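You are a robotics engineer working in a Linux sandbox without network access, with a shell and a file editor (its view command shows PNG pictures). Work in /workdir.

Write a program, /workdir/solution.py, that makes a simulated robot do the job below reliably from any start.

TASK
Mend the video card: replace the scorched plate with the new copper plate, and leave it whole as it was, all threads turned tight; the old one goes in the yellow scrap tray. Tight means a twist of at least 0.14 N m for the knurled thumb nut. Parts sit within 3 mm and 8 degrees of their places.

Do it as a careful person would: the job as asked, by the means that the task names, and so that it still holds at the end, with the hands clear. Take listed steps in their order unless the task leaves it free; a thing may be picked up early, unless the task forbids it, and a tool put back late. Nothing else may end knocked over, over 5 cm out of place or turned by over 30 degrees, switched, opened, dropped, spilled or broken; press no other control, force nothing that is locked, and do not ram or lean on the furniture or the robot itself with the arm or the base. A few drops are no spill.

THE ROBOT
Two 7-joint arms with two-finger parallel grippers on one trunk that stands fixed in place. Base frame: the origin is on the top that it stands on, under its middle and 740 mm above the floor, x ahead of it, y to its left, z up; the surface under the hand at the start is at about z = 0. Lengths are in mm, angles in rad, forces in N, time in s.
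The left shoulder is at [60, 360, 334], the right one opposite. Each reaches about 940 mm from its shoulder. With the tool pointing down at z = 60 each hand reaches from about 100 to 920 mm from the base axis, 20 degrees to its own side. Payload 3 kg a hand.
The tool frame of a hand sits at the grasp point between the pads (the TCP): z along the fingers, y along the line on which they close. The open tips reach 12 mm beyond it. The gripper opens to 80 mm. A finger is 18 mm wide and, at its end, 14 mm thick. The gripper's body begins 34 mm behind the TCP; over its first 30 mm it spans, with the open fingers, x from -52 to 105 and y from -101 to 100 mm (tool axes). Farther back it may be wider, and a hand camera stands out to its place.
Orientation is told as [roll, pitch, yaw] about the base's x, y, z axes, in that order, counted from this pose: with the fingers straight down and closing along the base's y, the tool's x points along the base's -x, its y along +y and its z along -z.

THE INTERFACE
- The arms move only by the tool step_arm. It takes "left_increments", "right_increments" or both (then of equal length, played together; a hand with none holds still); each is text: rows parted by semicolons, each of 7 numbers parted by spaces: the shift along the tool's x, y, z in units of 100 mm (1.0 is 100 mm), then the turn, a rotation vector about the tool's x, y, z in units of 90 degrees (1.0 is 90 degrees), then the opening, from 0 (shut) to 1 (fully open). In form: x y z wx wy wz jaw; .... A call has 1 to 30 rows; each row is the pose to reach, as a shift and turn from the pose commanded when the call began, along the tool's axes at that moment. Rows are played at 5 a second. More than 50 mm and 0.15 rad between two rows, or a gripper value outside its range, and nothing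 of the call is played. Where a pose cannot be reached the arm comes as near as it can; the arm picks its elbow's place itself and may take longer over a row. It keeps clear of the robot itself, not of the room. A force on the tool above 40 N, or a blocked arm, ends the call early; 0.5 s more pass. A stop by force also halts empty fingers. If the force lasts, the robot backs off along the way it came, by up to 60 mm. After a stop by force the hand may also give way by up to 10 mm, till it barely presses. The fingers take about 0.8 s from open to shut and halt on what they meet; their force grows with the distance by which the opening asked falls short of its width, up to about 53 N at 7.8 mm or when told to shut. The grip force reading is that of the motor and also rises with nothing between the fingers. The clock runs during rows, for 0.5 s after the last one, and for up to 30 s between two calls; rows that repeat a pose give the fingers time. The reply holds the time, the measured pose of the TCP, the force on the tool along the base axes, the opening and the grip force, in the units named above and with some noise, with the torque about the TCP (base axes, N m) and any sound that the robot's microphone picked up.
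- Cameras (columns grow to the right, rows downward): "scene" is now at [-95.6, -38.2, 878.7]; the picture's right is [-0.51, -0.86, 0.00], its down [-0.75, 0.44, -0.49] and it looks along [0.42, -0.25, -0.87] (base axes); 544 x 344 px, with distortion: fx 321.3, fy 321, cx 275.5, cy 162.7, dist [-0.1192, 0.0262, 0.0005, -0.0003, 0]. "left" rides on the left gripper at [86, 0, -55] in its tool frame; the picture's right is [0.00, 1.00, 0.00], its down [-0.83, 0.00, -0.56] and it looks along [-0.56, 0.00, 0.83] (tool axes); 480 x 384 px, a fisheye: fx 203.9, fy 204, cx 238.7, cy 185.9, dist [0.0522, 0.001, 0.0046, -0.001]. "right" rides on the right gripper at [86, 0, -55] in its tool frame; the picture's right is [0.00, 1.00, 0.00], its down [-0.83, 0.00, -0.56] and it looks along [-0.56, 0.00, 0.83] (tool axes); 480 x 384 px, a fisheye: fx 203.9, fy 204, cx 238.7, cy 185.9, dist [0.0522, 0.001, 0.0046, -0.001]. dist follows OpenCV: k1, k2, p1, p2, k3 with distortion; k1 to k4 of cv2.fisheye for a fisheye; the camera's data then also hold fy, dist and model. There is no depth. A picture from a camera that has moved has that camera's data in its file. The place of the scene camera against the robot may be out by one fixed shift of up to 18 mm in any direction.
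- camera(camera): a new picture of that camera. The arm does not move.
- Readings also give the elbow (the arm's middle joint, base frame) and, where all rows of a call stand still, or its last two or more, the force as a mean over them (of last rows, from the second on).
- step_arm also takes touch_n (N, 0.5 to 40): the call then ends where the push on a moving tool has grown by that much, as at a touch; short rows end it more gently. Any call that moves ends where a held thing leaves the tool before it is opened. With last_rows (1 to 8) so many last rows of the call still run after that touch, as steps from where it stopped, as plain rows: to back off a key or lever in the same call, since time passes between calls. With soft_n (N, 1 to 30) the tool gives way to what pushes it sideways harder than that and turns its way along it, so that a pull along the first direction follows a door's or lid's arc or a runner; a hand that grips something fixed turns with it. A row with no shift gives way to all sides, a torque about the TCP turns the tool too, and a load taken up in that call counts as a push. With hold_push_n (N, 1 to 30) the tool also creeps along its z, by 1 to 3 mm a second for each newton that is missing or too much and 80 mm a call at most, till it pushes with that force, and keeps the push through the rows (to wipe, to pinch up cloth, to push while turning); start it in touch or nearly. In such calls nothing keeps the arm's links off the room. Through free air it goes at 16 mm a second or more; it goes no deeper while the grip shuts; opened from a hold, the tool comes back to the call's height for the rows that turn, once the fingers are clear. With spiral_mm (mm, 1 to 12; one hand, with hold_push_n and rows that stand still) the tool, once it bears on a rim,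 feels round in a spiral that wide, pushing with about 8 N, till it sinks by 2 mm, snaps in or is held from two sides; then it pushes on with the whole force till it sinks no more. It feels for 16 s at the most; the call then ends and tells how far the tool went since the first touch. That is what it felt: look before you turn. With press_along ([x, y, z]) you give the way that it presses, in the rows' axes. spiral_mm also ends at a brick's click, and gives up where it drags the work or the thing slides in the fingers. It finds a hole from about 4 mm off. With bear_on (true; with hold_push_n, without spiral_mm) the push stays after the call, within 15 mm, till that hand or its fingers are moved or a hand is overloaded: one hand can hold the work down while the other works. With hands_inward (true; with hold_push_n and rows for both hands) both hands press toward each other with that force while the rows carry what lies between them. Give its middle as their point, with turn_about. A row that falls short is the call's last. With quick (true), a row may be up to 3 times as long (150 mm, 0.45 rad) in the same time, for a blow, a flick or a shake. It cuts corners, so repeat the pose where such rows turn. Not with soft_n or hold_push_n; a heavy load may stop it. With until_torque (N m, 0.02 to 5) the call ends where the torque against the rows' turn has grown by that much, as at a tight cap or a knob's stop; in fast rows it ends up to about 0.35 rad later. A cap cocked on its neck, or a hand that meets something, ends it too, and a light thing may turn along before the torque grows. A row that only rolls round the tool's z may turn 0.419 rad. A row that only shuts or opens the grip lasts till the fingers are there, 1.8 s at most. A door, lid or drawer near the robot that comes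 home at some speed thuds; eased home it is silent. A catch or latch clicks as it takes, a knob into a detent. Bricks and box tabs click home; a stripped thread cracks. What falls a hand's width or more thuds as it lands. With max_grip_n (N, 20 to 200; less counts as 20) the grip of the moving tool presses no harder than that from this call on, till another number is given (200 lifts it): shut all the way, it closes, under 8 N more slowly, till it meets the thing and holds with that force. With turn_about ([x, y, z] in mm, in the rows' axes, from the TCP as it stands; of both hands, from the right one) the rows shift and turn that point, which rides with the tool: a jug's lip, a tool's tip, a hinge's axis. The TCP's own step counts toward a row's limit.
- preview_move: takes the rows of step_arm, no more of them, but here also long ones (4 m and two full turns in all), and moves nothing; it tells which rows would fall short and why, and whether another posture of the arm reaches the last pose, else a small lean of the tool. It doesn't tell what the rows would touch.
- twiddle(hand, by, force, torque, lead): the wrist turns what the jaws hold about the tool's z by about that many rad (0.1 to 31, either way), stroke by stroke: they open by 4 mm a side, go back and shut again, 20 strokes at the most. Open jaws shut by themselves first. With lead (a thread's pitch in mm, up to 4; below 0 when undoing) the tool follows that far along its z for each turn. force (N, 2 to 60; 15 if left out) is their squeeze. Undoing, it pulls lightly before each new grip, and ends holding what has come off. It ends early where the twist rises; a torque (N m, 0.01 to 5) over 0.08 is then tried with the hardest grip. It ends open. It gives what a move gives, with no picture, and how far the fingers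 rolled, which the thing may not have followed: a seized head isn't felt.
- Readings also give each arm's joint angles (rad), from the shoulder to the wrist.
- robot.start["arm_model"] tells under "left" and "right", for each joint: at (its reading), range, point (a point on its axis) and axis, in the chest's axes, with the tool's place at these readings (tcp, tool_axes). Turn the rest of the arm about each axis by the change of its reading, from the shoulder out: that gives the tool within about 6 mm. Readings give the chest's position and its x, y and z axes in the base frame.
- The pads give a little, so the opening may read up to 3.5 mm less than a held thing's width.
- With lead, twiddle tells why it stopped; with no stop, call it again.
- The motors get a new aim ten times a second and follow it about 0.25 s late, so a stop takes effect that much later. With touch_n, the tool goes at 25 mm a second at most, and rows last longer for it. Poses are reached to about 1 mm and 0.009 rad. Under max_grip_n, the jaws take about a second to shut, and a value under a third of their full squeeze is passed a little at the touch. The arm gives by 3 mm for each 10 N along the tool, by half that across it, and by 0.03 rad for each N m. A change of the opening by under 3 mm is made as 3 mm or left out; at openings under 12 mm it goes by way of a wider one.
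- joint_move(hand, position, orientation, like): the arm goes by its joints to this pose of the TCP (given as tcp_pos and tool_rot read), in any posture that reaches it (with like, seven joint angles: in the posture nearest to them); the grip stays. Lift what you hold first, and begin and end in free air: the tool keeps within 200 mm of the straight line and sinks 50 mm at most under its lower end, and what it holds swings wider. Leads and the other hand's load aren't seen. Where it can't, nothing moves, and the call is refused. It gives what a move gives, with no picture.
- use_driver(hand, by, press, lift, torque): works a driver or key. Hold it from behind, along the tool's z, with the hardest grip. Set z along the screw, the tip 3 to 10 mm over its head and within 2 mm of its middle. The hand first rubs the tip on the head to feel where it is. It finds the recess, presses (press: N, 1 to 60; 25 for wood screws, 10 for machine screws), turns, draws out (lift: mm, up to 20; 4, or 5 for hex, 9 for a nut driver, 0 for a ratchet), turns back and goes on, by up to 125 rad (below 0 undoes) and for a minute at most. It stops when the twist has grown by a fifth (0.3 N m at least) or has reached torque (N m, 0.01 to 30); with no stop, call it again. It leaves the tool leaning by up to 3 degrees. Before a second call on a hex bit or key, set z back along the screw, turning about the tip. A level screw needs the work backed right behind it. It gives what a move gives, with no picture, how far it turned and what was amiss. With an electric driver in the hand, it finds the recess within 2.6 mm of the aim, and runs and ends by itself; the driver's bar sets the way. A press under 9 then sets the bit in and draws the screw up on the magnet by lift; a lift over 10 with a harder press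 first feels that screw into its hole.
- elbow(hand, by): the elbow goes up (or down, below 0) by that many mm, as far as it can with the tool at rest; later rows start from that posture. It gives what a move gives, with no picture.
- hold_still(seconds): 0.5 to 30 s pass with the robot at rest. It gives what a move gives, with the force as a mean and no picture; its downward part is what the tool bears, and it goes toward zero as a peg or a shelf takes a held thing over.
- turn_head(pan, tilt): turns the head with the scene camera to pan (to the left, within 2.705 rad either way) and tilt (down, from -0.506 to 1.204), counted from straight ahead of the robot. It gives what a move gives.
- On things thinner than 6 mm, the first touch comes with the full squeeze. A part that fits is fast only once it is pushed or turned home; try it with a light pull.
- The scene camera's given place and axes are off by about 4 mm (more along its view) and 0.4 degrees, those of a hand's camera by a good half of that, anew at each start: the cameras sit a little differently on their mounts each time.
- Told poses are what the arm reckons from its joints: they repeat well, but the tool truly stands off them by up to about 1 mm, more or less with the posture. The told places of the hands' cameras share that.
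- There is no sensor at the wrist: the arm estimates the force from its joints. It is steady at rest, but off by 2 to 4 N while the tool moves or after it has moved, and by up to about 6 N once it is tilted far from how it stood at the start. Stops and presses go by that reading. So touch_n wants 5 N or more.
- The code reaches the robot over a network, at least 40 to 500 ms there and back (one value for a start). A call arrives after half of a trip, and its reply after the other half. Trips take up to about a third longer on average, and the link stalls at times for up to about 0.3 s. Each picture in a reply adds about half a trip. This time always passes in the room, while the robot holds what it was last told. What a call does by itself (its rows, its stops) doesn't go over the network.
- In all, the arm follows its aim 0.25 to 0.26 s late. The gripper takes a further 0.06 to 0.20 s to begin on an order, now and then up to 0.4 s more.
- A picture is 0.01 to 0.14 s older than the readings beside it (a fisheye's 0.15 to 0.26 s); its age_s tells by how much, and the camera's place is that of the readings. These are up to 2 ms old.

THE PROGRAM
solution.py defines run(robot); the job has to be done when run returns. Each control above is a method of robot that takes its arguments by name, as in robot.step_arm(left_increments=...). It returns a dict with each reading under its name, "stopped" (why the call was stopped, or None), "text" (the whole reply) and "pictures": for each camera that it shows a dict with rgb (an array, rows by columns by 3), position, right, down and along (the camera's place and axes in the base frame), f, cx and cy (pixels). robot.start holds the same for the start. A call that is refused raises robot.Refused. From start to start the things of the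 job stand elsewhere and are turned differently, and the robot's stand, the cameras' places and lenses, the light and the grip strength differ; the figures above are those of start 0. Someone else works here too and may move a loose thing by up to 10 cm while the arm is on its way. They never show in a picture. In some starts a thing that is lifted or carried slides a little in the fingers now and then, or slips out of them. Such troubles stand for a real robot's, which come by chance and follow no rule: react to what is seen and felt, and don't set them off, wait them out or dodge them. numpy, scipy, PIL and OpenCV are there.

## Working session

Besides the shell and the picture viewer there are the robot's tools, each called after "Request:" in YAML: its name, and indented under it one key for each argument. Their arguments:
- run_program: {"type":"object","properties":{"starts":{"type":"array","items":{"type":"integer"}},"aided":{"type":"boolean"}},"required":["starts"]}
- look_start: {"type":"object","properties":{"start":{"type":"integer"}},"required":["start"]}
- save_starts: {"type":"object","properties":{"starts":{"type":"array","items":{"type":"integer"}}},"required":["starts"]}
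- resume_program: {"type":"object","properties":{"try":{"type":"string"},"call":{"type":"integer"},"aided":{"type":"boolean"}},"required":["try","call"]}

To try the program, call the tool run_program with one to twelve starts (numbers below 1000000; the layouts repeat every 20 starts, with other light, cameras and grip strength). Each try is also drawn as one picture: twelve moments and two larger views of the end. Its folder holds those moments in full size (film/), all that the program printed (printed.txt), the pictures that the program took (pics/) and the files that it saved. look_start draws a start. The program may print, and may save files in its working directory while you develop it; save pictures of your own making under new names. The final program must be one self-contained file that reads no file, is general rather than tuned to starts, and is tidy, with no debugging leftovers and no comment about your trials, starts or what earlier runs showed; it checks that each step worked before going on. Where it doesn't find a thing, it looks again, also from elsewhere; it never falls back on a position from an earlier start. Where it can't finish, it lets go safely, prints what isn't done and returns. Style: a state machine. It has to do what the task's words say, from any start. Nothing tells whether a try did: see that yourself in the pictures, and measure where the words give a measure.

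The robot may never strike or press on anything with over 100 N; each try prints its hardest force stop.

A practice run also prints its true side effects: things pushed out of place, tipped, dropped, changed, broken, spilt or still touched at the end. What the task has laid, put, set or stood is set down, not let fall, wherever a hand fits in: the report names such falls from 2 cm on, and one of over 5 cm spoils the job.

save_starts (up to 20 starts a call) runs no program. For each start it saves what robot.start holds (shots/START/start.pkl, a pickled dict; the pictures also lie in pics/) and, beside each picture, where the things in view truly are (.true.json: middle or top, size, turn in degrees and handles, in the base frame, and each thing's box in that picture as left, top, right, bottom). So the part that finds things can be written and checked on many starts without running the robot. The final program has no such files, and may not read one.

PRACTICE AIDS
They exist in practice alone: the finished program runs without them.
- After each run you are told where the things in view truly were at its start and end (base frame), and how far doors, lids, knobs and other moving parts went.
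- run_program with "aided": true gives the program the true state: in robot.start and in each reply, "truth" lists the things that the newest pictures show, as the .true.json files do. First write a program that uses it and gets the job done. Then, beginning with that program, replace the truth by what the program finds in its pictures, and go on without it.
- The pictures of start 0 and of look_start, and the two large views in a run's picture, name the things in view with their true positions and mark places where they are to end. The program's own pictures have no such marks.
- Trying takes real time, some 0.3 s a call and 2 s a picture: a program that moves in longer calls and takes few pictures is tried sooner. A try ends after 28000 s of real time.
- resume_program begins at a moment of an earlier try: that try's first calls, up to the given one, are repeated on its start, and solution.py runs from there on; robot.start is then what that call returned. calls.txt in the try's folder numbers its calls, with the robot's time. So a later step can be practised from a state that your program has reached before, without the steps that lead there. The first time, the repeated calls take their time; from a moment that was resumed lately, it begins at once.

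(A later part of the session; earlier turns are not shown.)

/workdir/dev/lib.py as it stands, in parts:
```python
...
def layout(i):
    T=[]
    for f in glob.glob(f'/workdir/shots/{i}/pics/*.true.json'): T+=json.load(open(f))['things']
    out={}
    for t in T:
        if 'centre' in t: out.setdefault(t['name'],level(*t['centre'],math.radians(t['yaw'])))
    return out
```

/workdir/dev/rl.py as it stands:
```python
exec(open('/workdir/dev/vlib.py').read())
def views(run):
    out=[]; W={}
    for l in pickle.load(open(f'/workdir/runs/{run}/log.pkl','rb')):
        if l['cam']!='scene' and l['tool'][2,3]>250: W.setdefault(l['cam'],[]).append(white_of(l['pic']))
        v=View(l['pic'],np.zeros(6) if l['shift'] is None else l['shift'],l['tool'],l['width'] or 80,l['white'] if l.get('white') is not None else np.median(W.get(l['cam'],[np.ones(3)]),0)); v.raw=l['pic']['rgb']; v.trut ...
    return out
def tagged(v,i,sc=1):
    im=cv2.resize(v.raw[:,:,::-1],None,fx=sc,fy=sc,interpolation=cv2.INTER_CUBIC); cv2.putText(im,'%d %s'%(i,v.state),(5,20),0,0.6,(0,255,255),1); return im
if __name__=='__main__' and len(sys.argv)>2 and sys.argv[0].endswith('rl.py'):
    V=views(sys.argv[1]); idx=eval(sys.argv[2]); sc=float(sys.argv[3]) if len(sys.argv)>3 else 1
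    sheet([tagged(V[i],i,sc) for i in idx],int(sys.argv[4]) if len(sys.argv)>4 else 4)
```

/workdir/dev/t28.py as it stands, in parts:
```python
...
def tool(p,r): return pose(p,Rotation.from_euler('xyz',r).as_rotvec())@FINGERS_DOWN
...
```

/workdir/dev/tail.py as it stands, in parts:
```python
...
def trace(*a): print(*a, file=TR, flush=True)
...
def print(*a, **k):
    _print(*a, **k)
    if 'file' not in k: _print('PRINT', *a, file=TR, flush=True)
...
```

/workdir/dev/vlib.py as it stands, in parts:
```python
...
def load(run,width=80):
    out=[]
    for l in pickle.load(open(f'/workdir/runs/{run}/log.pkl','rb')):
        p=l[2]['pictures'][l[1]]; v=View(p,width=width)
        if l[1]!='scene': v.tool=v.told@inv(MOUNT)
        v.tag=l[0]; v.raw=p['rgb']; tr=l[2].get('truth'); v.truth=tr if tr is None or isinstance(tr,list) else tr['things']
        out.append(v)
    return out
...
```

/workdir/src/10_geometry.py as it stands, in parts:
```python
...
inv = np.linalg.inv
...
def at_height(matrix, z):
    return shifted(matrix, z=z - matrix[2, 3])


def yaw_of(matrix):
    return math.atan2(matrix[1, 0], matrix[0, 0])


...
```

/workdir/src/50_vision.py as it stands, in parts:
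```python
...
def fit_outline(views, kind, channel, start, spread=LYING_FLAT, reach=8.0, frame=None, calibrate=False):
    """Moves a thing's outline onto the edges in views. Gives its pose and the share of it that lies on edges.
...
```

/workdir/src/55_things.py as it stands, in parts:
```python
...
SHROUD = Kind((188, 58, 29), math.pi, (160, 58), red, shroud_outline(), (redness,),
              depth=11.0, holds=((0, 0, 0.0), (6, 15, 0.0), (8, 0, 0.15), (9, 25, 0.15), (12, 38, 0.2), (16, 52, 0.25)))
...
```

```bash
cd /workdir; sed -n 321,340p runs/026_start20/trace.txt | cut -c1-330; echo ...; sed -n 393,407p runs/026_start20/trace.txt | cut -c1-330; echo ...;  sed -n 433,456p runs/026_start20/trace.txt | cut -c1-360
```

```text
   #273 picture 28 sink [370.0, -309.0, 10.0] y-90.0 t0; fan [370.0, -276.0, 22.0] y-90.0 t0; fan [370.0, -342.0, 22.0] y-90.0 t0; shroud [204.0, -48.0, 15.0] y-150.0 t0
  fit SINK 1 [ 368.42 -309.71   28.      0.     -0.    -91.69] q0.84 moved [-0.74 -3.11  0.    0.   -0.   -0.01]
   #274 t681 r rows1  [369.1, -273.0, 52.2] [-0.002, 0.3, 1.541] F [0.1, -0.1, 1.5] Mz 0.06 w 79.8 [-1.25 -0.67  2.    2.79  0.98  0.48 -1.74]  
   #275 t684 r rows11 {'touch_n': 7} [369.5, -273.5, 18.2] [-0.002, 0.3, 1.539] F [-0.9, -0.5, 1.0] Mz 0.05 w 79.8 [-1.43 -0.71  2.21  2.74  1.11  0.4  -1.81]  
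   #276 t686 r rows3 {'max_grip_n': 200} [369.2, -273.5, 18.2] [-0.002, 0.298, 1.539] F [-1.1, -0.5, 1.0] Mz 0.06 w 58.2 [-1.43 -0.71  2.21  2.74  1.11  0.4  -1.81]  
   #277 t689 r rows9 {'touch_n': 14} [369.5, -273.6, 56.1] [-0.002, 0.297, 1.539] F [-0.5, 0.0, -2.6] Mz -0.36 w 58.0 [-1.24 -0.66  1.98  2.8   0.96  0.48 -1.73]  
   #278 picture 29 sink [370.0, -309.0, 46.0] y-90.0 t4; fan [370.0, -276.0, 60.0] y-90.0 t4; fan [370.0, -342.0, 56.0] y-90.0 t4; shroud [204.0, -48.0, 15.0] y-150.0 t0
  fit SINK 1 [ 367.43 -310.43   64.27    3.08    2.25  -91.91] q0.82 moved [ 0.66 -0.91 -1.59  0.37  3.33 -0.15]
  slide 7.09 [  37.66    0.      2.98 -177.15    0.    -31.88]
PRINT Trouble at "put the heat sink and the shroud back": the heat sink slid in the fingers.
== RECOVER heat sink right t689
  plans 3 0.0s [-1.24 -0.66  1.98  2.8   0.96  0.48 -1.73] slack 22.7
   #280 t692 r rows5  [373.9, -274.2, 55.4] [-0.001, 0.354, 1.53] F [-0.2, -0.7, -2.2] Mz -0.06 w 58.0 [-1.22 -0.72  1.98  2.77  0.92  0.52 -1.66]  
   #281 t694 r rows6 {'touch_n': 6} [374.5, -274.2, 27.7] [-0.001, 0.354, 1.53] F [-0.2, -0.1, -1.5] Mz 0.35 w 58.0 [-1.36 -0.74  2.14  2.73  1.    0.45 -1.71]  
   #282 t697 r rows11 {'touch_n': 6} [373.7, -273.9, 18.9] [-0.001, 0.356, 1.53] F [0.6, -0.2, -2.8] Mz -0.05 w 58.0 [-1.4  -0.75  2.19  2.72  1.03  0.43 -1.72]  stopped in row 6 (right hand): the force on the tool changed by as much as was asked; the commanded pose now lies on the row's line, as far along as the tool got
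   #283 t698 r rows3  [373.8, -273.9, 19.0] [-0.004, 0.354, 1.529] F [0.9, -0.1, -0.2] Mz -0.06 w 80.1 [-1.4  -0.75  2.19  2.72  1.03  0.43 -1.72]  
   #284 t702 r rows12  [373.9, -273.8, 114.3] [-0.003, 0.355, 1.531] F [-0.1, -0.5, -1.0] Mz -0.3 w 80.1 [-0.93 -0.72  1.62  2.82  0.75  0.68 -1.59]  
   #285 picture 30 sink [374.0, -310.0, 10.0] y-91.0 t0; fan [374.0, -277.0, 22.0] y-91.0 t0; fan [374.0, -343.0, 22.0] y-91.0 t0; shroud [204.0, -48.0, 15.0] y-150.0 t0
  fit SINK 1 [ 372.55 -310.57   28.      0.     -0.    -92.69] q0.89 moved [ 0.35  0.34  0.    0.    0.   -0.37]
== SEAT_COOLER heat sink right t702
...
   #331 picture 34 sink [374.0, -310.0, 10.0] y-91.0 t0; fan [374.0, -277.0, 22.0] y-91.0 t0; fan [374.0, -343.0, 22.0] y-91.0 t0; shroud [204.0, -48.0, 15.0] y-150.0 t0
  fit SINK 1 [ 372.18 -310.32   28.      0.     -0.    -92.67] q0.84 moved [-0.18 -0.45  0.    0.    0.   -0.06]
   #332 t786 r rows1  [373.7, -274.6, 52.3] [-0.002, 0.3, 1.522] F [0.2, -0.4, 1.1] Mz 0.08 w 79.8 [-1.4  -0.5   2.05  2.82  0.67  0.35 -1.51]  
   #333 t790 r rows11 {'touch_n': 7} [374.1, -274.3, 17.9] [-0.002, 0.3, 1.522] F [0.5, -0.1, 0.2] Mz 0.06 w 79.8 [-1.63 -0.57  2.32  2.77  0.81  0.27 -1.6 ]  
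   #334 t792 r rows3 {'max_grip_n': 200} [374.1, -274.3, 17.9] [-0.002, 0.298, 1.522] F [0.1, -0.3, 0.2] Mz 0.09 w 58.2 [-1.63 -0.57  2.32  2.77  0.81  0.27 -1.6 ]  
   #335 t794 r rows9 {'touch_n': 14} [373.5, -274.7, 56.2] [-0.002, 0.297, 1.522] F [1.0, 0.9, -2.9] Mz -0.43 w 58.2 [-1.36 -0.5   2.02  2.82  0.67  0.37 -1.52]  
   #336 picture 35 sink [373.0, -310.0, 48.0] y-91.0 t0; fan [374.0, -277.0, 60.0] y-91.0 t0; fan [373.0, -343.0, 60.0] y-91.0 t0; shroud [204.0, -48.0, 15.0] y-150.0 t0
  fit SINK 1 [ 371.18 -310.79   66.64    0.21   -0.05  -92.53] q0.82 moved [ 0.08 -0.56  0.38  0.05  0.05  0.23]
  slide 0.46 [  37.45    0.      0.94 -178.01    0.    -26.72]
  plans 3 0.1s [-1.36 -0.5   2.02  2.82  0.67  0.37 -1.52] slack -0.1
   #338 t799 r rows13  [245.8, -244.2, 93.8] [0.002, 0.295, 1.534] F [0.4, 0.3, -2.3] Mz -0.07 w 58.0 [-0.26 -1.44  1.75  3.03  1.43  1.4  -1.63]  
   #339 picture 36 sink [246.0, -279.0, 84.0] y-91.0 t4; fan [246.0, -247.0, 98.0] y-91.0 t4; fan [246.0, -313.0, 94.0] y-91.0 t4; shroud [204.0, -48.0, 15.0] y-150.0 t0
  fit SINK 1 [ 243.62 -281.34  102.61    3.16    2.9   -92.39] q0.84 moved [ 1.1  -0.81 -1.18  0.2   3.67 -0.29]
  slide 7.19 [  38.16   -0.      2.38 -177.06    0.    -32.4 ]
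PRINT Trouble at "put the heat sink and the shroud back": the heat sink slid in the fingers.
...
   #361 picture 38 sink [372.0, -370.0, 10.0] y-91.0 t0; fan [372.0, -337.0, 22.0] y-91.0 t0; fan [371.0, -403.0, 22.0] y-91.0 t0; shroud [204.0, -48.0, 15.0] y-150.0 t0
  fit SINK 1 [ 372.12 -371.85   28.     -0.     -0.    -92.53] q0.82 moved [ 0.76  1.7   0.    0.   -0.    0.2 ]
   #362 t843 r rows1  [371.9, -372.0, 51.1] [-0.002, 0.15, 1.525] F [0.2, 0.7, 1.6] Mz -0.21 w 80.1 [-2.34 -0.55  2.24  2.49 -2.38 -0.4   0.87]  
   #363 t847 r rows11 {'touch_n': 7} [372.4, -372.2, 17.2] [-0.002, 0.15, 1.525] F [-0.4, -0.6, 1.2] Mz -0.01 w 80.1 [-2.49 -0.59  2.39  2.48 -2.28 -0.32  0.76]  
   #364 t848 r rows3 {'max_grip_n': 200} [372.5, -372.2, 17.2] [0.0, 0.15, 1.525] F [-0.6, -1.0, 1.6] Mz -0.07 w 58.0 [-2.49 -0.59  2.39  2.48 -2.28 -0.32  0.76]  
   #365 t851 r rows9 {'touch_n': 14} [371.7, -371.8, 55.4] [0.0, 0.15, 1.525] F [-0.3, -0.3, -2.6] Mz -0.4 w 58.0 [-2.29 -0.55  2.19  2.5  -2.36 -0.42  0.84]  
   #366 picture 39 sink [371.0, -370.0, 48.0] y-91.0 t0; fan [371.0, -337.0, 60.0] y-91.0 t0; fan [370.0, -403.0, 60.0] y-91.0 t0; shroud [204.0, -48.0, 15.0] y-150.0 t0
  fit SINK 1 [ 370.58 -371.56   67.07   -0.15   -0.33  -92.66] q0.91 moved [ 0.14 -1.13  0.87  0.12 -0.3  -0.04]
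  slide 1.41 [   1.28    0.    -10.73 -179.49    0.    -13.49]
  plans 4 0.1s [-2.29 -0.55  2.19  2.5  -2.36 -0.42  0.84] slack 9.0
   #368 t856 r rows13  [243.6, -280.9, 94.2] [0.002, 0.15, 1.533] F [0.1, -0.5, -2.4] Mz -0.04 w 58.0 [-1.35 -0.38  1.71  2.81 -2.53 -0.41  1.39]  
   #369 picture 40 sink [242.0, -280.0, 87.0] y-91.0 t0; fan [243.0, -247.0, 99.0] y-91.0 t0; fan [242.0, -313.0, 99.0] y-91.0 t0; shroud [204.0, -48.0, 15.0] y-150.0 t0
  fit SINK 1 [ 242.56 -280.82  106.04   -0.35   -0.33  -92.33] q0.94 moved [ 0.29 -1.06  1.04  0.11 -0.43 -0.15]
  slide 1.81 [   1.28    0.    -10.73 -179.49    0.    -13.49]
   #370 t858 r rows3 {'touch_n': 7} [243.5, -281.4, 87.3] [0.002, 0.152, 1.533] F [0.4, -0.2, -1.3] Mz -0.05 w 58.0 [-1.42 -0.38  1.77  2.81 -2.5  -0.39  1.35]  
   #371 t860 r rows3  [244.2, -280.7, 86.5] [0.002, 0.152, 1.533] F [-0.4, -0.4, -1.1] Mz 0.04 w 58.0 [-1.43 -0.38  1.78  2.81 -2.49 -0.39  1.35]  
   #372 t861 r rows3  [243.5, -280.7, 86.8] [-0.004, 0.145, 1.532] F [-0.3, -1.4, -2.2] Mz -0.11 w 58.0 [-1.41 -0.37  1.76  2.81 -2.49 -0.38  1.34]  
   #373 t863 r rows3  [243.9, -280.7, 86.3] [0.001, 0.152, 1.532] F [0.8, -1.0, -1.6] Mz 0.0 w 58.0 [-1.42 -0.38  1.77  2.81 -2.48 -0.39  1.34]  
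   #374 t864 r rows3  [243.8, -280.6, 86.8] [0.001, 0.152, 1.532] F [1.1, -1.0, -1.5] Mz -0.06 w 58.0 [-1.41 -0.38  1.77  2.81 -2.48 -0.39  1.34]  
   #375 t866 r rows8 {'touch_n': 5.0} [244.1, -281.0, 83.1] [0.001, 0.152, 1.532] F [-0.1, 0.2, -1.9] Mz -0.12 w 58.0 [-1.45 -0.39  1.8   2.81 -2.46 -0.38  1.31]  stopped in row 5 (right hand): the force on the tool changed by as much as was asked; the commanded pose now lies on the row's line, as far along as the tool got
   #376 t876 r rows3 {'hold_push_n': 5.0, 'spiral_mm': 3} [244.5, -275.7, 60.5] [-0.014, 0.27, 1.539] F [0.4, -0.7, -2.0] Mz -0.15 w 57.7 [-1.45 -0.57  1.94  2.77 -2.34 -0.41  1.33]  the right tool went since the first touch: [0.7, 4.9, -15.1] | stopped in row 3 (right hand): it sank and bears again, or is held from two sides; the commanded pose is now the m
  insert False over 23.18 [-6.38  0.31 23.18  0.8  -6.87  0.48]
PRINT Trouble at "put the heat sink and the shroud back": the heat sink does not go into its place.
== RECOVER heat sink right t876
```

```bash
cd /workdir; sed -n 203,228p runs/026_start24/trace.txt | cut -c1-380
```

```text
   #165 t349 l rows5 {'touch_n': 7} [258.0, 194.1, 27.3] [0.0, 0.0, -2.351] F [0.5, -1.9, 0.0] Mz 0.03 w 50.7 [-2.18 -0.35  2.6   2.77 -1.93 -0.19  0.03]  
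   #166 t351 l rows3 {'max_grip_n': 200} [257.9, 194.2, 27.4] [-0.002, 0.0, -2.351] F [0.2, -2.2, 0.1] Mz 0.02 w 39.1 [-2.18 -0.35  2.6   2.77 -1.93 -0.19  0.04]  
   #167 t353 l rows6 {'touch_n': 14} [258.4, 193.7, 51.1] [-0.002, 0.0, -2.351] F [0.5, -2.0, -1.0] Mz -0.17 w 39.1 [-1.83 -0.36  2.28  2.74 -2.1  -0.32  0.26]  
   #168 picture 22 scorched [258.0, 194.0, 41.0] y-135.0 t0; tray [140.0, -95.0, 12.0] y-135.0 t0
  fit OLD_PLATE 1 [ 258.35  193.75   44.42   -0.03    0.13 -134.73] q1.00 moved [-0.26 -0.06  0.72  0.01  0.02 -0.03]
  slide 0.77 [ -0.26   0.     7.4    0.   180.     0.  ]
  plans 0 0.1s
   #169 t354 l rows3  [257.5, 194.4, 114.9] [-0.002, 0.0, -2.351] F [-0.2, -1.2, -1.9] Mz -0.03 w 39.1 [-1.29 -0.29  1.8   2.68 -2.51 -0.48  0.73]  
  plans 5 0.1s [ 0.06  0.59  1.25  2.46 -0.95  0.71  0.47] slack 17.0
   #170 t356 l joint_move  [231.1, 129.7, 123.7] [0.078, 0.029, -2.737] F [0.4, -2.2, 0.3] Mz -0.02 w 39.1 [-0.96 -0.3   1.7   2.66 -2.41 -0.47  0.49] dev 0.07 
   #171 t358 l joint_move  [185.7, 71.1, 134.9] [0.147, 0.084, -3.112] F [-0.3, -1.0, -0.7] Mz -0.12 w 39.1 [-0.67 -0.27  1.64  2.62 -2.43 -0.42  0.38] dev 0.02 
   #172 t359 l joint_move  [120.3, 24.4, 147.2] [0.194, 0.152, 2.805] F [1.0, -1.1, -0.3] Mz -0.09 w 39.1 [-0.38 -0.23  1.6   2.58 -2.47 -0.38  0.3 ] dev 0.07 
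   #173 t361 l joint_move  [111.4, -46.0, 169.7] [0.382, 0.07, 3.094] F [-0.2, -3.0, -0.6] Mz -0.11 w 0.0 [-0.46 -0.25  1.66  2.52 -2.1  -0.38  0.24] dev 0.36 heard: thud | stopped (left hand): the held thing left the tool; the commanded pose is now the measured one
PRINT Trouble at "put the scorched plate in the tray": the arm met something on its way.
== RECOVER scorched plate left t361
  plans 0 2.4s
  plans 6 0.1s [-1.    0.32  1.12  2.57 -0.61  0.52 -0.13] slack 55.4
   #174 t372 l joint_move  [132.6, 47.5, 134.7] [0.215, 0.035, -3.054] F [-0.5, -2.5, 0.3] Mz -0.07 w 0.0 [-0.42 -0.31  1.5   2.7  -2.14 -0.43  0.28] dev 0.03 
   #175 t373 l joint_move  [264.1, 90.2, 137.4] [0.328, 0.091, -2.5] F [1.1, -3.3, 0.2] Mz -0.08 w 0.0 [-0.58 -0.27  1.28  2.75 -2.03 -0.26  0.31] dev 0.04 
   #176 t374 l joint_move  [361.8, 193.2, 131.9] [0.407, 0.113, -1.93] F [1.8, -1.3, 0.9] Mz -0.01 w 0.0 [-0.82 -0.21  1.17  2.77 -2.06 -0.09  0.5 ] dev 0.09 
   #177 t376 l joint_move  [439.8, 196.1, 140.7] [0.449, 0.016, -1.534] F [2.0, -3.0, -0.4] Mz 0.05 w 0.0 [-0.79 -0.02  1.06  2.72 -1.51  0.13  0.22] dev 0.04 
   #178 t378 l joint_move  [486.0, 234.0, 134.1] [0.302, -0.035, -1.136] F [2.2, -1.9, 0.6] Mz 0.02 w 0.0 [-0.84  0.13  1.03  2.65 -1.02  0.3   0.02] dev 0.08 
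   #179 t379 l joint_move  [490.5, 266.3, 114.9] [0.002, -0.002, -0.777] F [-0.1, -0.7, 1.9] Mz 0.05 w 0.0 [-0.97  0.3   1.1   2.57 -0.58  0.5  -0.15] dev 0.03 
   #181 t381 l rows5  [490.5, 265.9, 51.7] [0.005, -0.002, -0.778] F [-0.2, -1.2, 2.1] Mz 0.04 w 0.0 [-0.68  0.47  0.75  2.51 -0.88  0.41  0.07]  
PRINT Trouble at "put things right after a trouble": the scorched plate slipped out of the fingers.
== RECOVER scorched plate left t381
```

```bash
cd /workdir; for s in 20 23 24 28 29 31 33 36 37 38 39 47; do echo "## $s"; grep "calibrated" runs/026_start$s/trace.txt | head -3; done; grep -n "^==\|  fit \|picture" runs/026_start20/trace.txt | cut -c1-220 | sed -n 1,75p
```

```text
## 20
  calibrated [ 243.05 -281.1    52.     -0.      0.     89.94] [ 1.08 -1.41 -0.53 -3.34 -0.15 -0.49]
  calibrated [ 243.85 -280.44   52.      0.      0.    -92.14] [  3.85   0.62  -2.96  -1.4  -20.18  27.69]
## 23
  calibrated [ 244.13 -280.87   52.     -0.      0.     89.93] [ 2.45 -2.47 -4.08 -2.33  1.16  0.04]
  calibrated [ 244.17 -281.31   52.     -0.      0.    -90.3 ] [ 1.95 -0.07 -7.03  1.07  0.72  3.77]
## 24
  calibrated [257.54 194.06  52.     0.     0.    44.76] [ 1.5   0.05 -3.49 -4.38  0.61  0.02]
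  calibrated [ 257.81  193.92   52.     -0.     -0.   -134.67] [ 0.87  2.16 -4.08  0.36  5.62 -8.34]
## 28
  calibrated [194.73  69.38  52.     0.     0.    90.07] [ 0.16 -0.23  2.26 -6.5   1.37  0.87]
  calibrated [194.41  68.7   52.    -0.    -0.   -89.87] [-0.27  2.54  1.59  0.21  2.83 -0.87]
## 29
  calibrated [258.37 195.3   52.     0.    -0.    45.05] [ 0.27 -0.9  -0.94 -4.8   1.5   1.03]
  calibrated [ 258.47  194.91   52.      0.      0.   -134.77] [-1.22  0.95 -1.27 -0.33  6.38  0.09]
## 31
  calibrated [ 246.15 -379.56   52.     -0.     -0.     90.04] [-0.25  1.15 -3.47 -8.78  3.13  2.33]
  calibrated [ 246.01 -379.42   52.      0.     -0.    -90.11] [ 0.52  3.13 -3.6  -4.05  0.7   2.37]
## 33
  calibrated [ 244.98 -381.29   52.     -0.     -0.     90.07] [ 0.17 -3.02 -1.83 -7.21  1.68  1.1 ]
  calibrated [ 244.68 -381.2    52.      0.     -0.    -90.15] [-0.8  -1.04 -2.67 -3.1   2.94  5.47]
## 36
  calibrated [  94.42 -123.95   52.     -0.     -0.     44.83] [ 2.21  0.21  0.97 -6.06  3.09  1.79]
  calibrated [  94.57 -124.24   52.      0.     -0.     44.47] [ 1.9   1.1   0.87 -3.71  2.21  6.71]
## 37
  calibrated [ 244.71 -380.09   52.      0.     -0.     89.77] [ 0.56 -0.77 -1.27 -3.85  3.45  2.42]
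  calibrated [ 245.13 -380.46   52.      0.      0.    -89.75] [-0.47  0.81 -1.04  0.41  8.88 -4.51]
## 38
  calibrated [ 244.22 -330.12   52.     -0.     -0.     90.02] [-0.34 -2.7  -2.04 -6.05  1.49  1.24]
  calibrated [ 243.94 -329.67   52.      0.     -0.    -90.36] [ 0.65 -2.02 -1.38 -3.95 -3.44  6.82]
  calibrated [  75.31 -188.9    29.      0.     -0.    -30.05] [-0.76  0.82 -0.65 -5.95  4.44  2.25]
## 39
  calibrated [194.64 -30.    52.    -0.     0.    89.81] [ 0.31 -1.62  0.75 -5.83 -0.19 -0.56]
  calibrated [194.5  -30.12  52.     0.     0.   -90.09] [-0.34  0.31  0.08 -1.42  2.29 -1.31]
## 47
  calibrated [195.39  71.27  52.     0.    -0.    90.28] [ 2.85 -0.23 -0.57 -5.57  2.34  0.79]
  calibrated [195.46  70.75  52.     0.     0.   -89.68] [ 3.06  2.6  -2.07  0.45  1.82  0.02]
1:== SURVEY None right t0
4:   #3 picture 0 
15:   #14 picture 1 
19:   #18 picture 2 
25:   #24 picture 3 
27:  fit TRAY 3 [ 359.96 -568.08   24.      0.      0.     -0.06] q0.76 moved [-5.09 -1.65 -0.    0.    0.   -0.06]
28:  fit TRAY 3 [ 351.04 -510.51   24.     -0.     -0.     20.57] q0.14 moved [  6.   -16.95   0.    -0.    -0.    -1.77]
29:  fit NEW_PLATE 3 [ 191.68 -496.54   19.      0.      0.     23.29] q0.86 moved [ 1.02 -2.7  -0.    0.    0.    0.94]
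40:   #32 picture 4 
43:   #35 picture 5 
48:   #40 picture 6 
51:   #43 picture 7 
53:== UNDO_NUT first nut right t72
58:   #48 picture 8 nut [245.0, -194.0, 64.0] y-90.0 t0; nut [245.0, -366.0, 64.0] y-90.0 t0
59:  fit NUT 1 [ 245.67 -366.79   76.      0.      0.    -92.14] q0.97 moved [ 0.23  5.04  0.    0.    0.   -0.  ]
113:   #102 picture 9 nut [245.0, -194.0, 64.0] y-90.0 t0; nut [244.0, -368.0, 89.0] y-77.0 t0
114:  fit NUT 1 [ 245.82 -367.97  102.51   -0.07    0.09   -2.34] q0.89 moved [ 0.44 -0.66  1.56  0.   -0.   -0.  ]
116:== PARK_NUT first nut right t288
125:   #109 picture 10 nut [245.0, -194.0, 64.0] y-90.0 t0; nut [290.0, -473.0, 12.0] y-77.0 t0
126:  fit NUT 1 [ 290.62 -475.29   24.     -0.      0.     -2.23] q0.97 moved [-1.06 -3.34  0.   -0.    0.   -0.  ]
127:== UNDO_NUT second nut right t310
132:   #114 picture 11 nut [245.0, -194.0, 64.0] y-90.0 t0
133:  fit NUT 1 [ 244.8  -194.78   76.      0.      0.    -92.14] q0.75 moved [ 0.37 -2.24  0.    0.   -0.   -0.  ]
157:   #138 picture 12 nut [247.0, -196.0, 88.0] y5.0 t0
158:  fit NUT 1 [ 246.03 -194.95  100.29    0.11   -0.11  132.91] q0.83 moved [ 0.41  1.08  0.19 -0.01 -0.    0.  ]
160:== PARK_NUT second nut right t406
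167:   #145 picture 13 nut [363.0, -161.0, 12.0] y-129.0 t0; nut [290.0, -473.0, 12.0] y-77.0 t0
168:  fit NUT 1 [ 363.03 -160.97   24.     -0.     -0.     -1.9 ] q1.00 moved [-0.74 -1.17  0.   -0.   -0.   -0.  ]
169:== PARK_COOLER shroud right t424
176:   #152 picture 14 sink [246.0, -280.0, 30.0] y-90.0 t0; fan [245.0, -247.0, 42.0] y-90.0 t0; fan [246.0, -313.0, 42.0] y-90.0 t0; shroud [246.0, -280.0, 37.0] y-90.0 t0
177:  fit SHROUD 1 [ 245.53 -281.46   52.      0.      0.    -91.76] q0.69 moved [ 0.96  1.72  0.    0.   -0.    0.38]
182:   #157 picture 15 sink [246.0, -280.0, 30.0] y-90.0 t0; fan [245.0, -247.0, 42.0] y-90.0 t0; fan [246.0, -313.0, 42.0] y-90.0 t0; shroud [245.0, -279.0, 90.0] y-90.0 t0
183:  fit SHROUD 1 [ 245.36 -280.25  105.33    0.36    0.1   -92.03] q1.00 moved [-1.1  -0.27  0.43  0.16  0.3  -0.42]
191:   #164 picture 16 sink [246.0, -280.0, 30.0] y-90.0 t0; fan [245.0, -247.0, 42.0] y-90.0 t0; fan [246.0, -313.0, 42.0] y-90.0 t0; shroud [204.0, -48.0, 15.0] y-150.0 t0
192:  fit SHROUD 1 [ 203.56  -48.48   29.      0.      0.   -152.56] q0.99 moved [-1.1   0.48  0.   -0.    0.   -0.45]
193:== PARK_COOLER heat sink right t464
208:   #179 picture 17 sink [246.0, -280.0, 30.0] y-90.0 t0; fan [245.0, -247.0, 42.0] y-90.0 t0; fan [246.0, -313.0, 42.0] y-90.0 t0; shroud [204.0, -48.0, 15.0] y-150.0 t0
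209:  fit SINK 1 [ 246.1  -280.73   48.      0.      0.    -91.48] q0.78 moved [ 0.21  2.26  0.    0.   -0.    0.66]
214:   #184 picture 18 sink [245.0, -280.0, 87.0] y-90.0 t0; fan [245.0, -247.0, 99.0] y-90.0 t0; fan [245.0, -313.0, 99.0] y-90.0 t0; shroud [204.0, -48.0, 15.0] y-150.0 t0
215:  fit SINK 1 [ 244.79 -280.71  104.88   -0.7    -0.49  -91.68] q0.85 moved [ 0.4  -0.92 -0.13 -0.01 -0.75 -0.07]
223:   #191 picture 19 sink [370.0, -309.0, 10.0] y-90.0 t0; fan [370.0, -276.0, 22.0] y-90.0 t0; fan [370.0, -342.0, 22.0] y-90.0 t0; shroud [204.0, -48.0, 15.0] y-150.0 t0
224:  fit SINK 1 [ 371.51 -310.54   28.      0.     -0.    -91.68] q0.91 moved [ 0.41 -1.05  0.    0.   -0.    0.41]
225:== SCRAP_OLD_PLATE scorched plate right t515
231:   #197 picture 20 scorched [245.0, -280.0, 17.0] y-90.0 t0; tray [366.0, -568.0, 12.0] y-90.0 t0
232:  fit OLD_PLATE 1 [ 246.5 -280.6   20.     0.     0.   -92.2] q0.67 moved [ 0.06  2.65  0.    0.    0.   -0.06]
239:   #204 picture 21 scorched [245.0, -280.0, 40.0] y-91.0 t0; tray [366.0, -568.0, 12.0] y-90.0 t0
240:  fit OLD_PLATE 1 [ 245.74 -280.68   43.78   -0.05    0.04  -92.49] q1.00 moved [ 0.13 -0.95  0.48 -0.05 -0.01 -0.21]
244:   #207 picture 22 scorched [360.0, -566.0, 41.0] y-89.0 t0; tray [366.0, -568.0, 12.0] y-90.0 t0
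245:  fit TRAY 1 [ 366.79 -570.08   24.      0.      0.     -1.87] q0.83 moved [ 6.84 -1.99  0.    0.   -0.   -1.81]
250:   #212 picture 23 scorched [360.0, -567.0, 7.0] y-89.0 t0; tray [366.0, -568.0, 12.0] y-90.0 t0
251:  fit OLD_PLATE 1 [ 360.82 -568.75   10.     -0.09    0.09  -91.3 ] q0.79 moved [ 0.36  0.34  0.    0.   -0.   -1.29]
252:== FIT_NEW_PLATE copper plate right t554
277:   #237 picture 24 copper [193.0, -496.0, 16.0] y-67.0 t0
278:  fit NEW_PLATE 1 [ 192.84 -498.1    19.     -0.      0.     21.35] q0.91 moved [ 0.45 -1.89  0.   -0.    0.   -1.94]
283:   #242 picture 25 copper [192.0, -496.0, 41.0] y-68.0 t0
284:  fit NEW_PLATE 1 [ 191.71 -497.75   44.71   -0.04    0.12   21.42] q0.88 moved [-0.9   0.45  1.21 -0.02 -0.02 -0.09]
289:   #246 picture 26 copper [244.0, -283.0, 50.0] y88.0 t0
290:  fit NEW_PLATE 1 [ 243.65 -281.8    50.99    0.36   -0.01  177.14] q0.66 moved [-0.04  0.91 -1.61 -0.   -0.04 -0.51]
299:   #253 picture 27 copper [245.0, -280.0, 17.0] y90.0 t0
300:  fit NEW_PLATE 1 [ 245.24 -280.39   20.     -0.     -0.    178.11] q0.97 moved [-1.39 -0.09  0.   -0.   -0.    0.25]
301:== SEAT_COOLER heat sink right t645
321:   #273 picture 28 sink [370.0, -309.0, 10.0] y-90.0 t0; fan [370.0, -276.0, 22.0] y-90.0 t0; fan [370.0, -342.0, 22.0] y-90.0 t0; shroud [204.0, -48.0, 15.0] y-150.0 t0
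322:  fit SINK 1 [ 368.42 -309.71   28.      0.     -0.    -91.69] q0.84 moved [-0.74 -3.11  0.    0.   -0.   -0.01]
327:   #278 picture 29 sink [370.0, -309.0, 46.0] y-90.0 t4; fan [370.0, -276.0, 60.0] y-90.0 t4; fan [370.0, -342.0, 56.0] y-90.0 t4; shroud [204.0, -48.0, 15.0] y-150.0 t0
328:  fit SINK 1 [ 367.43 -310.43   64.27    3.08    2.25  -91.91] q0.82 moved [ 0.66 -0.91 -1.59  0.37  3.33 -0.15]
331:== RECOVER heat sink right t689
338:   #285 picture 30 sink [374.0, -310.0, 10.0] y-91.0 t0; fan [374.0, -277.0, 22.0] y-91.0 t0; fan [374.0, -343.0, 22.0] y-91.0 t0; shroud [204.0, -48.0, 15.0] y-150.0 t0
339:  fit SINK 1 [ 372.55 -310.57   28.      0.     -0.    -92.69] q0.89 moved [ 0.35  0.34  0.    0.    0.   -0.37]
340:== SEAT_COOLER heat sink right t702
358:   #303 picture 31 sink [374.0, -310.0, 10.0] y-91.0 t0; fan [374.0, -277.0, 22.0] y-91.0 t0; fan [374.0, -343.0, 22.0] y-91.0 t0; shroud [204.0, -48.0, 15.0] y-150.0 t0
359:  fit SINK 1 [ 371.87 -310.42   28.      0.     -0.    -92.72] q0.87 moved [-0.11 -0.69  0.    0.    0.   -0.03]
364:   #308 picture 32 sink [373.0, -309.0, 46.0] y-91.0 t4; fan [373.0, -277.0, 60.0] y-91.0 t4; fan [372.0, -343.0, 56.0] y-91.0 t4; shroud [204.0, -48.0, 15.0] y-150.0 t0
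365:  fit SINK 1 [ 370.13 -311.15   64.51    3.18    2.18  -92.62] q0.80 moved [ 0.36 -1.06 -1.38  0.55  3.24  0.03]
368:== RECOVER heat sink right t743
375:   #315 picture 33 sink [374.0, -310.0, 10.0] y-91.0 t0; fan [374.0, -277.0, 22.0] y-91.0 t0; fan [374.0, -343.0, 22.0] y-91.0 t0; shroud [204.0, -48.0, 15.0] y-150.0 t0
```

```bash
cd /workdir; sed -n 252,275p runs/026_start23/trace.txt | cut -c1-330; grep -h "left the tool" runs/02[4-6]*/trace.txt | cut -c1-200
```

```text
   #219 picture 20 scorched [245.0, -280.0, 17.0] y-90.0 t0; tray [366.0, -568.0, 12.0] y-90.0 t0
  fit OLD_PLATE 1 [ 244.69 -280.59   20.     -0.      0.    -89.97] q0.92 moved [-0.72  0.52  0.    0.   -0.    0.34]
   #220 t492 r rows1  [243.7, -281.0, 43.1] [0.0, 0.204, 1.564] F [0.8, -0.2, -0.4] Mz 0.17 w 50.7 [ 1.38  0.44 -0.97  2.78 -2.4  -0.27  1.29]  
   #221 t494 r rows5 {'touch_n': 7} [244.4, -281.4, 29.4] [0.0, 0.202, 1.566] F [0.5, 0.6, -1.3] Mz 0.06 w 50.7 [ 1.25  0.45 -0.86  2.77 -2.35 -0.21  1.22]  
   #222 t496 r rows3 {'max_grip_n': 200} [244.8, -281.0, 29.3] [0.0, 0.204, 1.566] F [-0.4, 0.6, -0.4] Mz 0.09 w 39.0 [ 1.25  0.45 -0.86  2.77 -2.35 -0.21  1.22]  
   #223 t498 r rows6 {'touch_n': 14} [244.0, -281.5, 53.2] [-0.002, 0.202, 1.566] F [1.1, 0.1, -1.1] Mz -0.01 w 39.0 [ 1.47  0.43 -1.06  2.78 -2.43 -0.3   1.32]  
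   #224 picture 21 scorched [244.0, -280.0, 41.0] y-90.0 t0; tray [366.0, -568.0, 12.0] y-90.0 t0
  fit OLD_PLATE 1 [ 243.41 -281.76   45.42    0.16    0.02  -90.37] q1.00 moved [-0.03 -0.61  1.52 -0.03  0.   -0.12]
  slide 1.52 [  -1.58   -0.      9.17 -179.06    0.    -18.33]
  plans 4 0.2s [ 1.47  0.43 -1.06  2.78 -2.43 -0.3   1.32] slack 9.0
   #226 t499 r rows23  [253.0, -304.8, 82.0] [0.004, 0.204, 1.633] F [0.0, -0.1, -1.4] Mz 0.05 w 39.0 [ 1.62  0.39 -1.29  2.79 -2.61 -0.35  1.33]  
PRINT Trouble at "put the scorched plate in the tray": the scorched plate was held up on its way.
== RECOVER scorched plate right t499
  plans 4 0.4s [ 1.62  0.39 -1.29  2.79 -2.61 -0.35  1.33] slack 9.0
   #228 t504 r rows18  [390.7, -97.2, 53.8] [-0.007, 0.204, 2.606] F [-0.6, -1.0, -1.2] Mz 0.13 w 39.0 [ 1.37  0.68 -0.74  2.12 -2.59 -0.48  0.81]  
   #229 t506 r rows6 {'touch_n': 6} [391.0, -96.9, 25.6] [-0.007, 0.204, 2.604] F [0.3, 0.4, -0.7] Mz 0.03 w 39.0 [ 1.31  0.73 -0.68  2.1  -2.55 -0.44  0.77]  
   #230 t508 r rows11 {'touch_n': 6} [390.8, -96.8, 15.3] [-0.005, 0.204, 2.606] F [1.6, 0.5, -0.2] Mz 0.02 w 39.0 [ 1.29  0.75 -0.67  2.1  -2.53 -0.42  0.76]  stopped in row 7 (right hand): the force on the tool changed by as much as was asked; the commanded pose now lies on the row's line, as far along as the tool got
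   #231 t509 r rows3  [390.8, -96.7, 15.3] [-0.007, 0.204, 2.606] F [1.3, 0.3, -0.9] Mz 0.02 w 51.0 [ 1.29  0.75 -0.67  2.1  -2.53 -0.42  0.76]  
   #232 t512 r rows12  [390.7, -96.6, 115.2] [-0.005, 0.204, 2.606] F [-0.2, 2.4, -0.8] Mz 0.02 w 51.0 [ 1.4   0.54 -0.74  2.1  -2.85 -0.58  1.03]  
   #233 picture 22 scorched [390.0, -96.0, 3.0] y-31.0 t0
  fit OLD_PLATE 1 [388.37 -97.05   6.    -0.     0.   -30.69] q1.00 moved [-2.27 -1.49  0.   -0.   -0.   -0.06]
  plans 3 0.0s [ 1.42  0.59 -1.89  2.77  0.85  0.78  1.47] slack 46.1
   #234 t515 r joint_move  [384.4, -6.5, 116.8] [-0.347, 0.002, 2.156] F [1.3, -0.9, -4.0] Mz 0.09 w 51.0 [ 1.5   0.48 -0.83  2.19 -2.3  -0.37  1.02] dev 0.03 
   #235 t516 r joint_move  [412.8, 46.5, 144.2] [-0.515, -0.252, 1.686] F [0.9, -0.8, -0.6] Mz 0.1 w 51.0 [ 1.54  0.39 -0.84  2.3  -1.71 -0.13  0.95] dev 0.12 
   #360 t588 r rows15  [180.3, 26.8, 58.3] [-0.003, 0.505, 2.918] F [-1.0, 1.1, 0.1] Mz -0.08 w 0.0  stopped in row 13 (right hand): the held thing left the tool; the commanded pose is now the measure
   #264 t557 r rows9 {'touch_n': 14} [388.6, -96.8, 49.1] [-0.004, 0.0, -0.536] F [-0.2, -0.6, -0.6] Mz 0.2 w 0.0 [ 1.89  0.65 -1.02  2.52  1.19  0.58  0.39]  stopped in row 8 (right hand): the held t
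   #173 t361 l joint_move  [111.4, -46.0, 169.7] [0.382, 0.07, 3.094] F [-0.2, -3.0, -0.6] Mz -0.11 w 0.0 [-0.46 -0.25  1.66  2.52 -2.1  -0.38  0.24] dev 0.36 heard: thud | stopped (left hand): the he
```

```bash
cd /workdir; cat > dev/t41.py <<'EOF'
exec(open('/workdir/dev/rl.py').read())
import re
runs=sorted(glob.glob('/workdir/runs/02[2-6]_start*'))
CASES=[]
for r in runs:
    try: t=open(r+'/trace.txt').read()
    except: continue
    if '== SURVEY' not in t: continue
    V=views(r.split('/')[-1]); V=[v for v in V if v.state=='SURVEY' and v.tool is not None]
    if not V: continue
    log=[l for l in pickle.load(open(r+'/log.pkl','rb')) if l['state']=='SURVEY' and l['cam']!='scene']
    V=[v for v,l in zip(V,log) if l['cam']==log[-1]['cam']]
    if not any(v.tool[2,3]<250 for v in V): continue
    s=int(r.split('start')[-1]); truth=at_height(layout(s%20)['fan shroud'],52)
    CASES.append((r.split('/')[-1],V,truth))
if __name__=='__main__' and sys.argv[0].endswith('t41.py'):
  for name,V,truth in CASES:
    print(name,len(V),[tuple((inv(truth)@v.tool)[:3,3].round().astype(int).tolist()) for v in (V[0],V[-1])])
  for sp in ((3,3,3,.005,.005,.005),(3,3,3,.001,.001,.001),(1,1,1,.001,.001,.001),(.5,.5,.5,.0005,.0005,.0005),(.3,.3,.3,.0003,.0003,.0003)):
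    LENS_SPREAD=sp; E=[]
    for name,V,truth in CASES:
        high=[v for v in V if v.tool[2,3]>250]
        p,q,sh=fit_outline(high,SHROUD,redness,truth,calibrate=True)
        p,q,sh=fit_outline(V,SHROUD,redness,p,calibrate=True)
        e=inv(truth)@p; E.append([e[0,3],e[1,3],math.degrees(yaw_of(e)),q,*sh[:3],*sh[3:]*1000])
    E=np.array(E); print(sp,'\n mean',E.mean(0),'\n sd',E.std(0),'\n yaw',E[:,2])
EOF
OMP_NUM_THREADS=1 python3 dev/t41.py
```

```text
022_start0 8 [(-9, 6, 273), (1, 0, 67)]
022_start5 8 [(-2, 3, 273), (1, 0, 68)]
023_start0 8 [(-9, 6, 273), (1, 0, 68)]
023_start5 8 [(-3, 3, 273), (0, 0, 68)]
025_start13 8 [(-34, 20, 273), (-1, 42, 68)]
025_start19 8 [(-9, -3, 273), (-1, 0, 68)]
025_start5 8 [(-3, 4, 273), (1, 0, 68)]
025_start6 8 [(-6, -2, 273), (-1, 1, 68)]
026_start20 7 [(8, 7, 273), (-39, -2, 67)]
026_start23 7 [(-1, 4, 273), (-39, -1, 68)]
026_start24 8 [(-14, 2, 273), (0, 0, 68)]
026_start28 8 [(4, -3, 273), (0, 1, 68)]
026_start29 8 [(-4, -2, 273), (-1, -1, 67)]
026_start31 8 [(-25, 52, 273), (0, 41, 68)]
026_start33 8 [(-7, 42, 273), (2, 40, 68)]
026_start36 8 [(-3, 2, 273), (-1, 1, 68)]
026_start37 8 [(-46, 43, 273), (0, 39, 68)]
026_start38 8 [(-8, 34, 273), (0, 39, 67)]
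026_start39 8 [(3, 5, 273), (-1, 0, 68)]
026_start47 8 [(-12, -5, 273), (-2, 1, 68)]
(3, 3, 3, 0.005, 0.005, 0.005) 
 mean [ 0.06 -0.12 -0.06  0.97  0.3   0.58 -1.56 -1.15  1.57  1.86] 
 sd [0.79 0.61 0.54 0.01 1.46 1.51 2.84 1.79 5.85 7.07] 
 yaw [ 0.3   0.24  0.29  0.18 -0.1  -0.2   0.25  0.13 -2.13 -0.3   0.33  0.14  0.23 -0.11 -0.15 -0.53  0.25 -0.36 -0.09  0.33]
(3, 3, 3, 0.001, 0.001, 0.001) 
 mean [ 0.08 -0.06 -0.02  0.97  0.35  0.6  -1.53 -1.05  1.43  0.95] 
 sd [0.78 0.56 0.17 0.03 1.14 1.52 2.83 1.45 1.63 0.97] 
 yaw [-0.11  0.21 -0.1   0.21 -0.05 -0.04  0.22  0.15 -0.3  -0.14 -0.21  0.02  0.05 -0.02 -0.   -0.28 -0.14  0.06 -0.21  0.28]
(1, 1, 1, 0.001, 0.001, 0.001) 
 mean [ 0.07 -0.05 -0.02  0.97  0.34  0.59 -1.48 -1.05  1.46  0.94] 
 sd [0.78 0.56 0.17 0.03 1.12 1.51 2.76 1.48 1.6  0.98] 
 yaw [-0.12  0.21 -0.1   0.22 -0.04 -0.05  0.22  0.14 -0.29 -0.14 -0.2   0.01  0.05 -0.02 -0.01 -0.28 -0.13  0.06 -0.21  0.29]
(0.5, 0.5, 0.5, 0.0005, 0.0005, 0.0005) 
 mean [ 0.08 -0.05 -0.01  0.96  0.47  0.65 -1.14 -0.51  0.82  0.51] 
 sd [0.75 0.57 0.16 0.06 1.08 1.49 2.39 0.83 0.77 0.49] 
 yaw [-0.15  0.21 -0.14  0.22 -0.04  0.02  0.23  0.11 -0.11 -0.12 -0.22  0.02  0.06 -0.01 -0.03 -0.25 -0.2   0.09 -0.21  0.29]
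(0.3, 0.3, 0.3, 0.0003, 0.0003, 0.0003) 
 mean [ 0.06 -0.02 -0.01  0.93  0.55  0.59 -0.61 -0.21  0.4   0.21] 
 sd [0.75 0.58 0.17 0.1  0.97 1.48 1.71 0.48 0.37 0.23] 
 yaw [-0.17  0.22 -0.18  0.23 -0.03 -0.01  0.26  0.14 -0.09 -0.13 -0.24  0.03  0.07  0.02 -0.03 -0.23 -0.2   0.09 -0.2   0.29]
```

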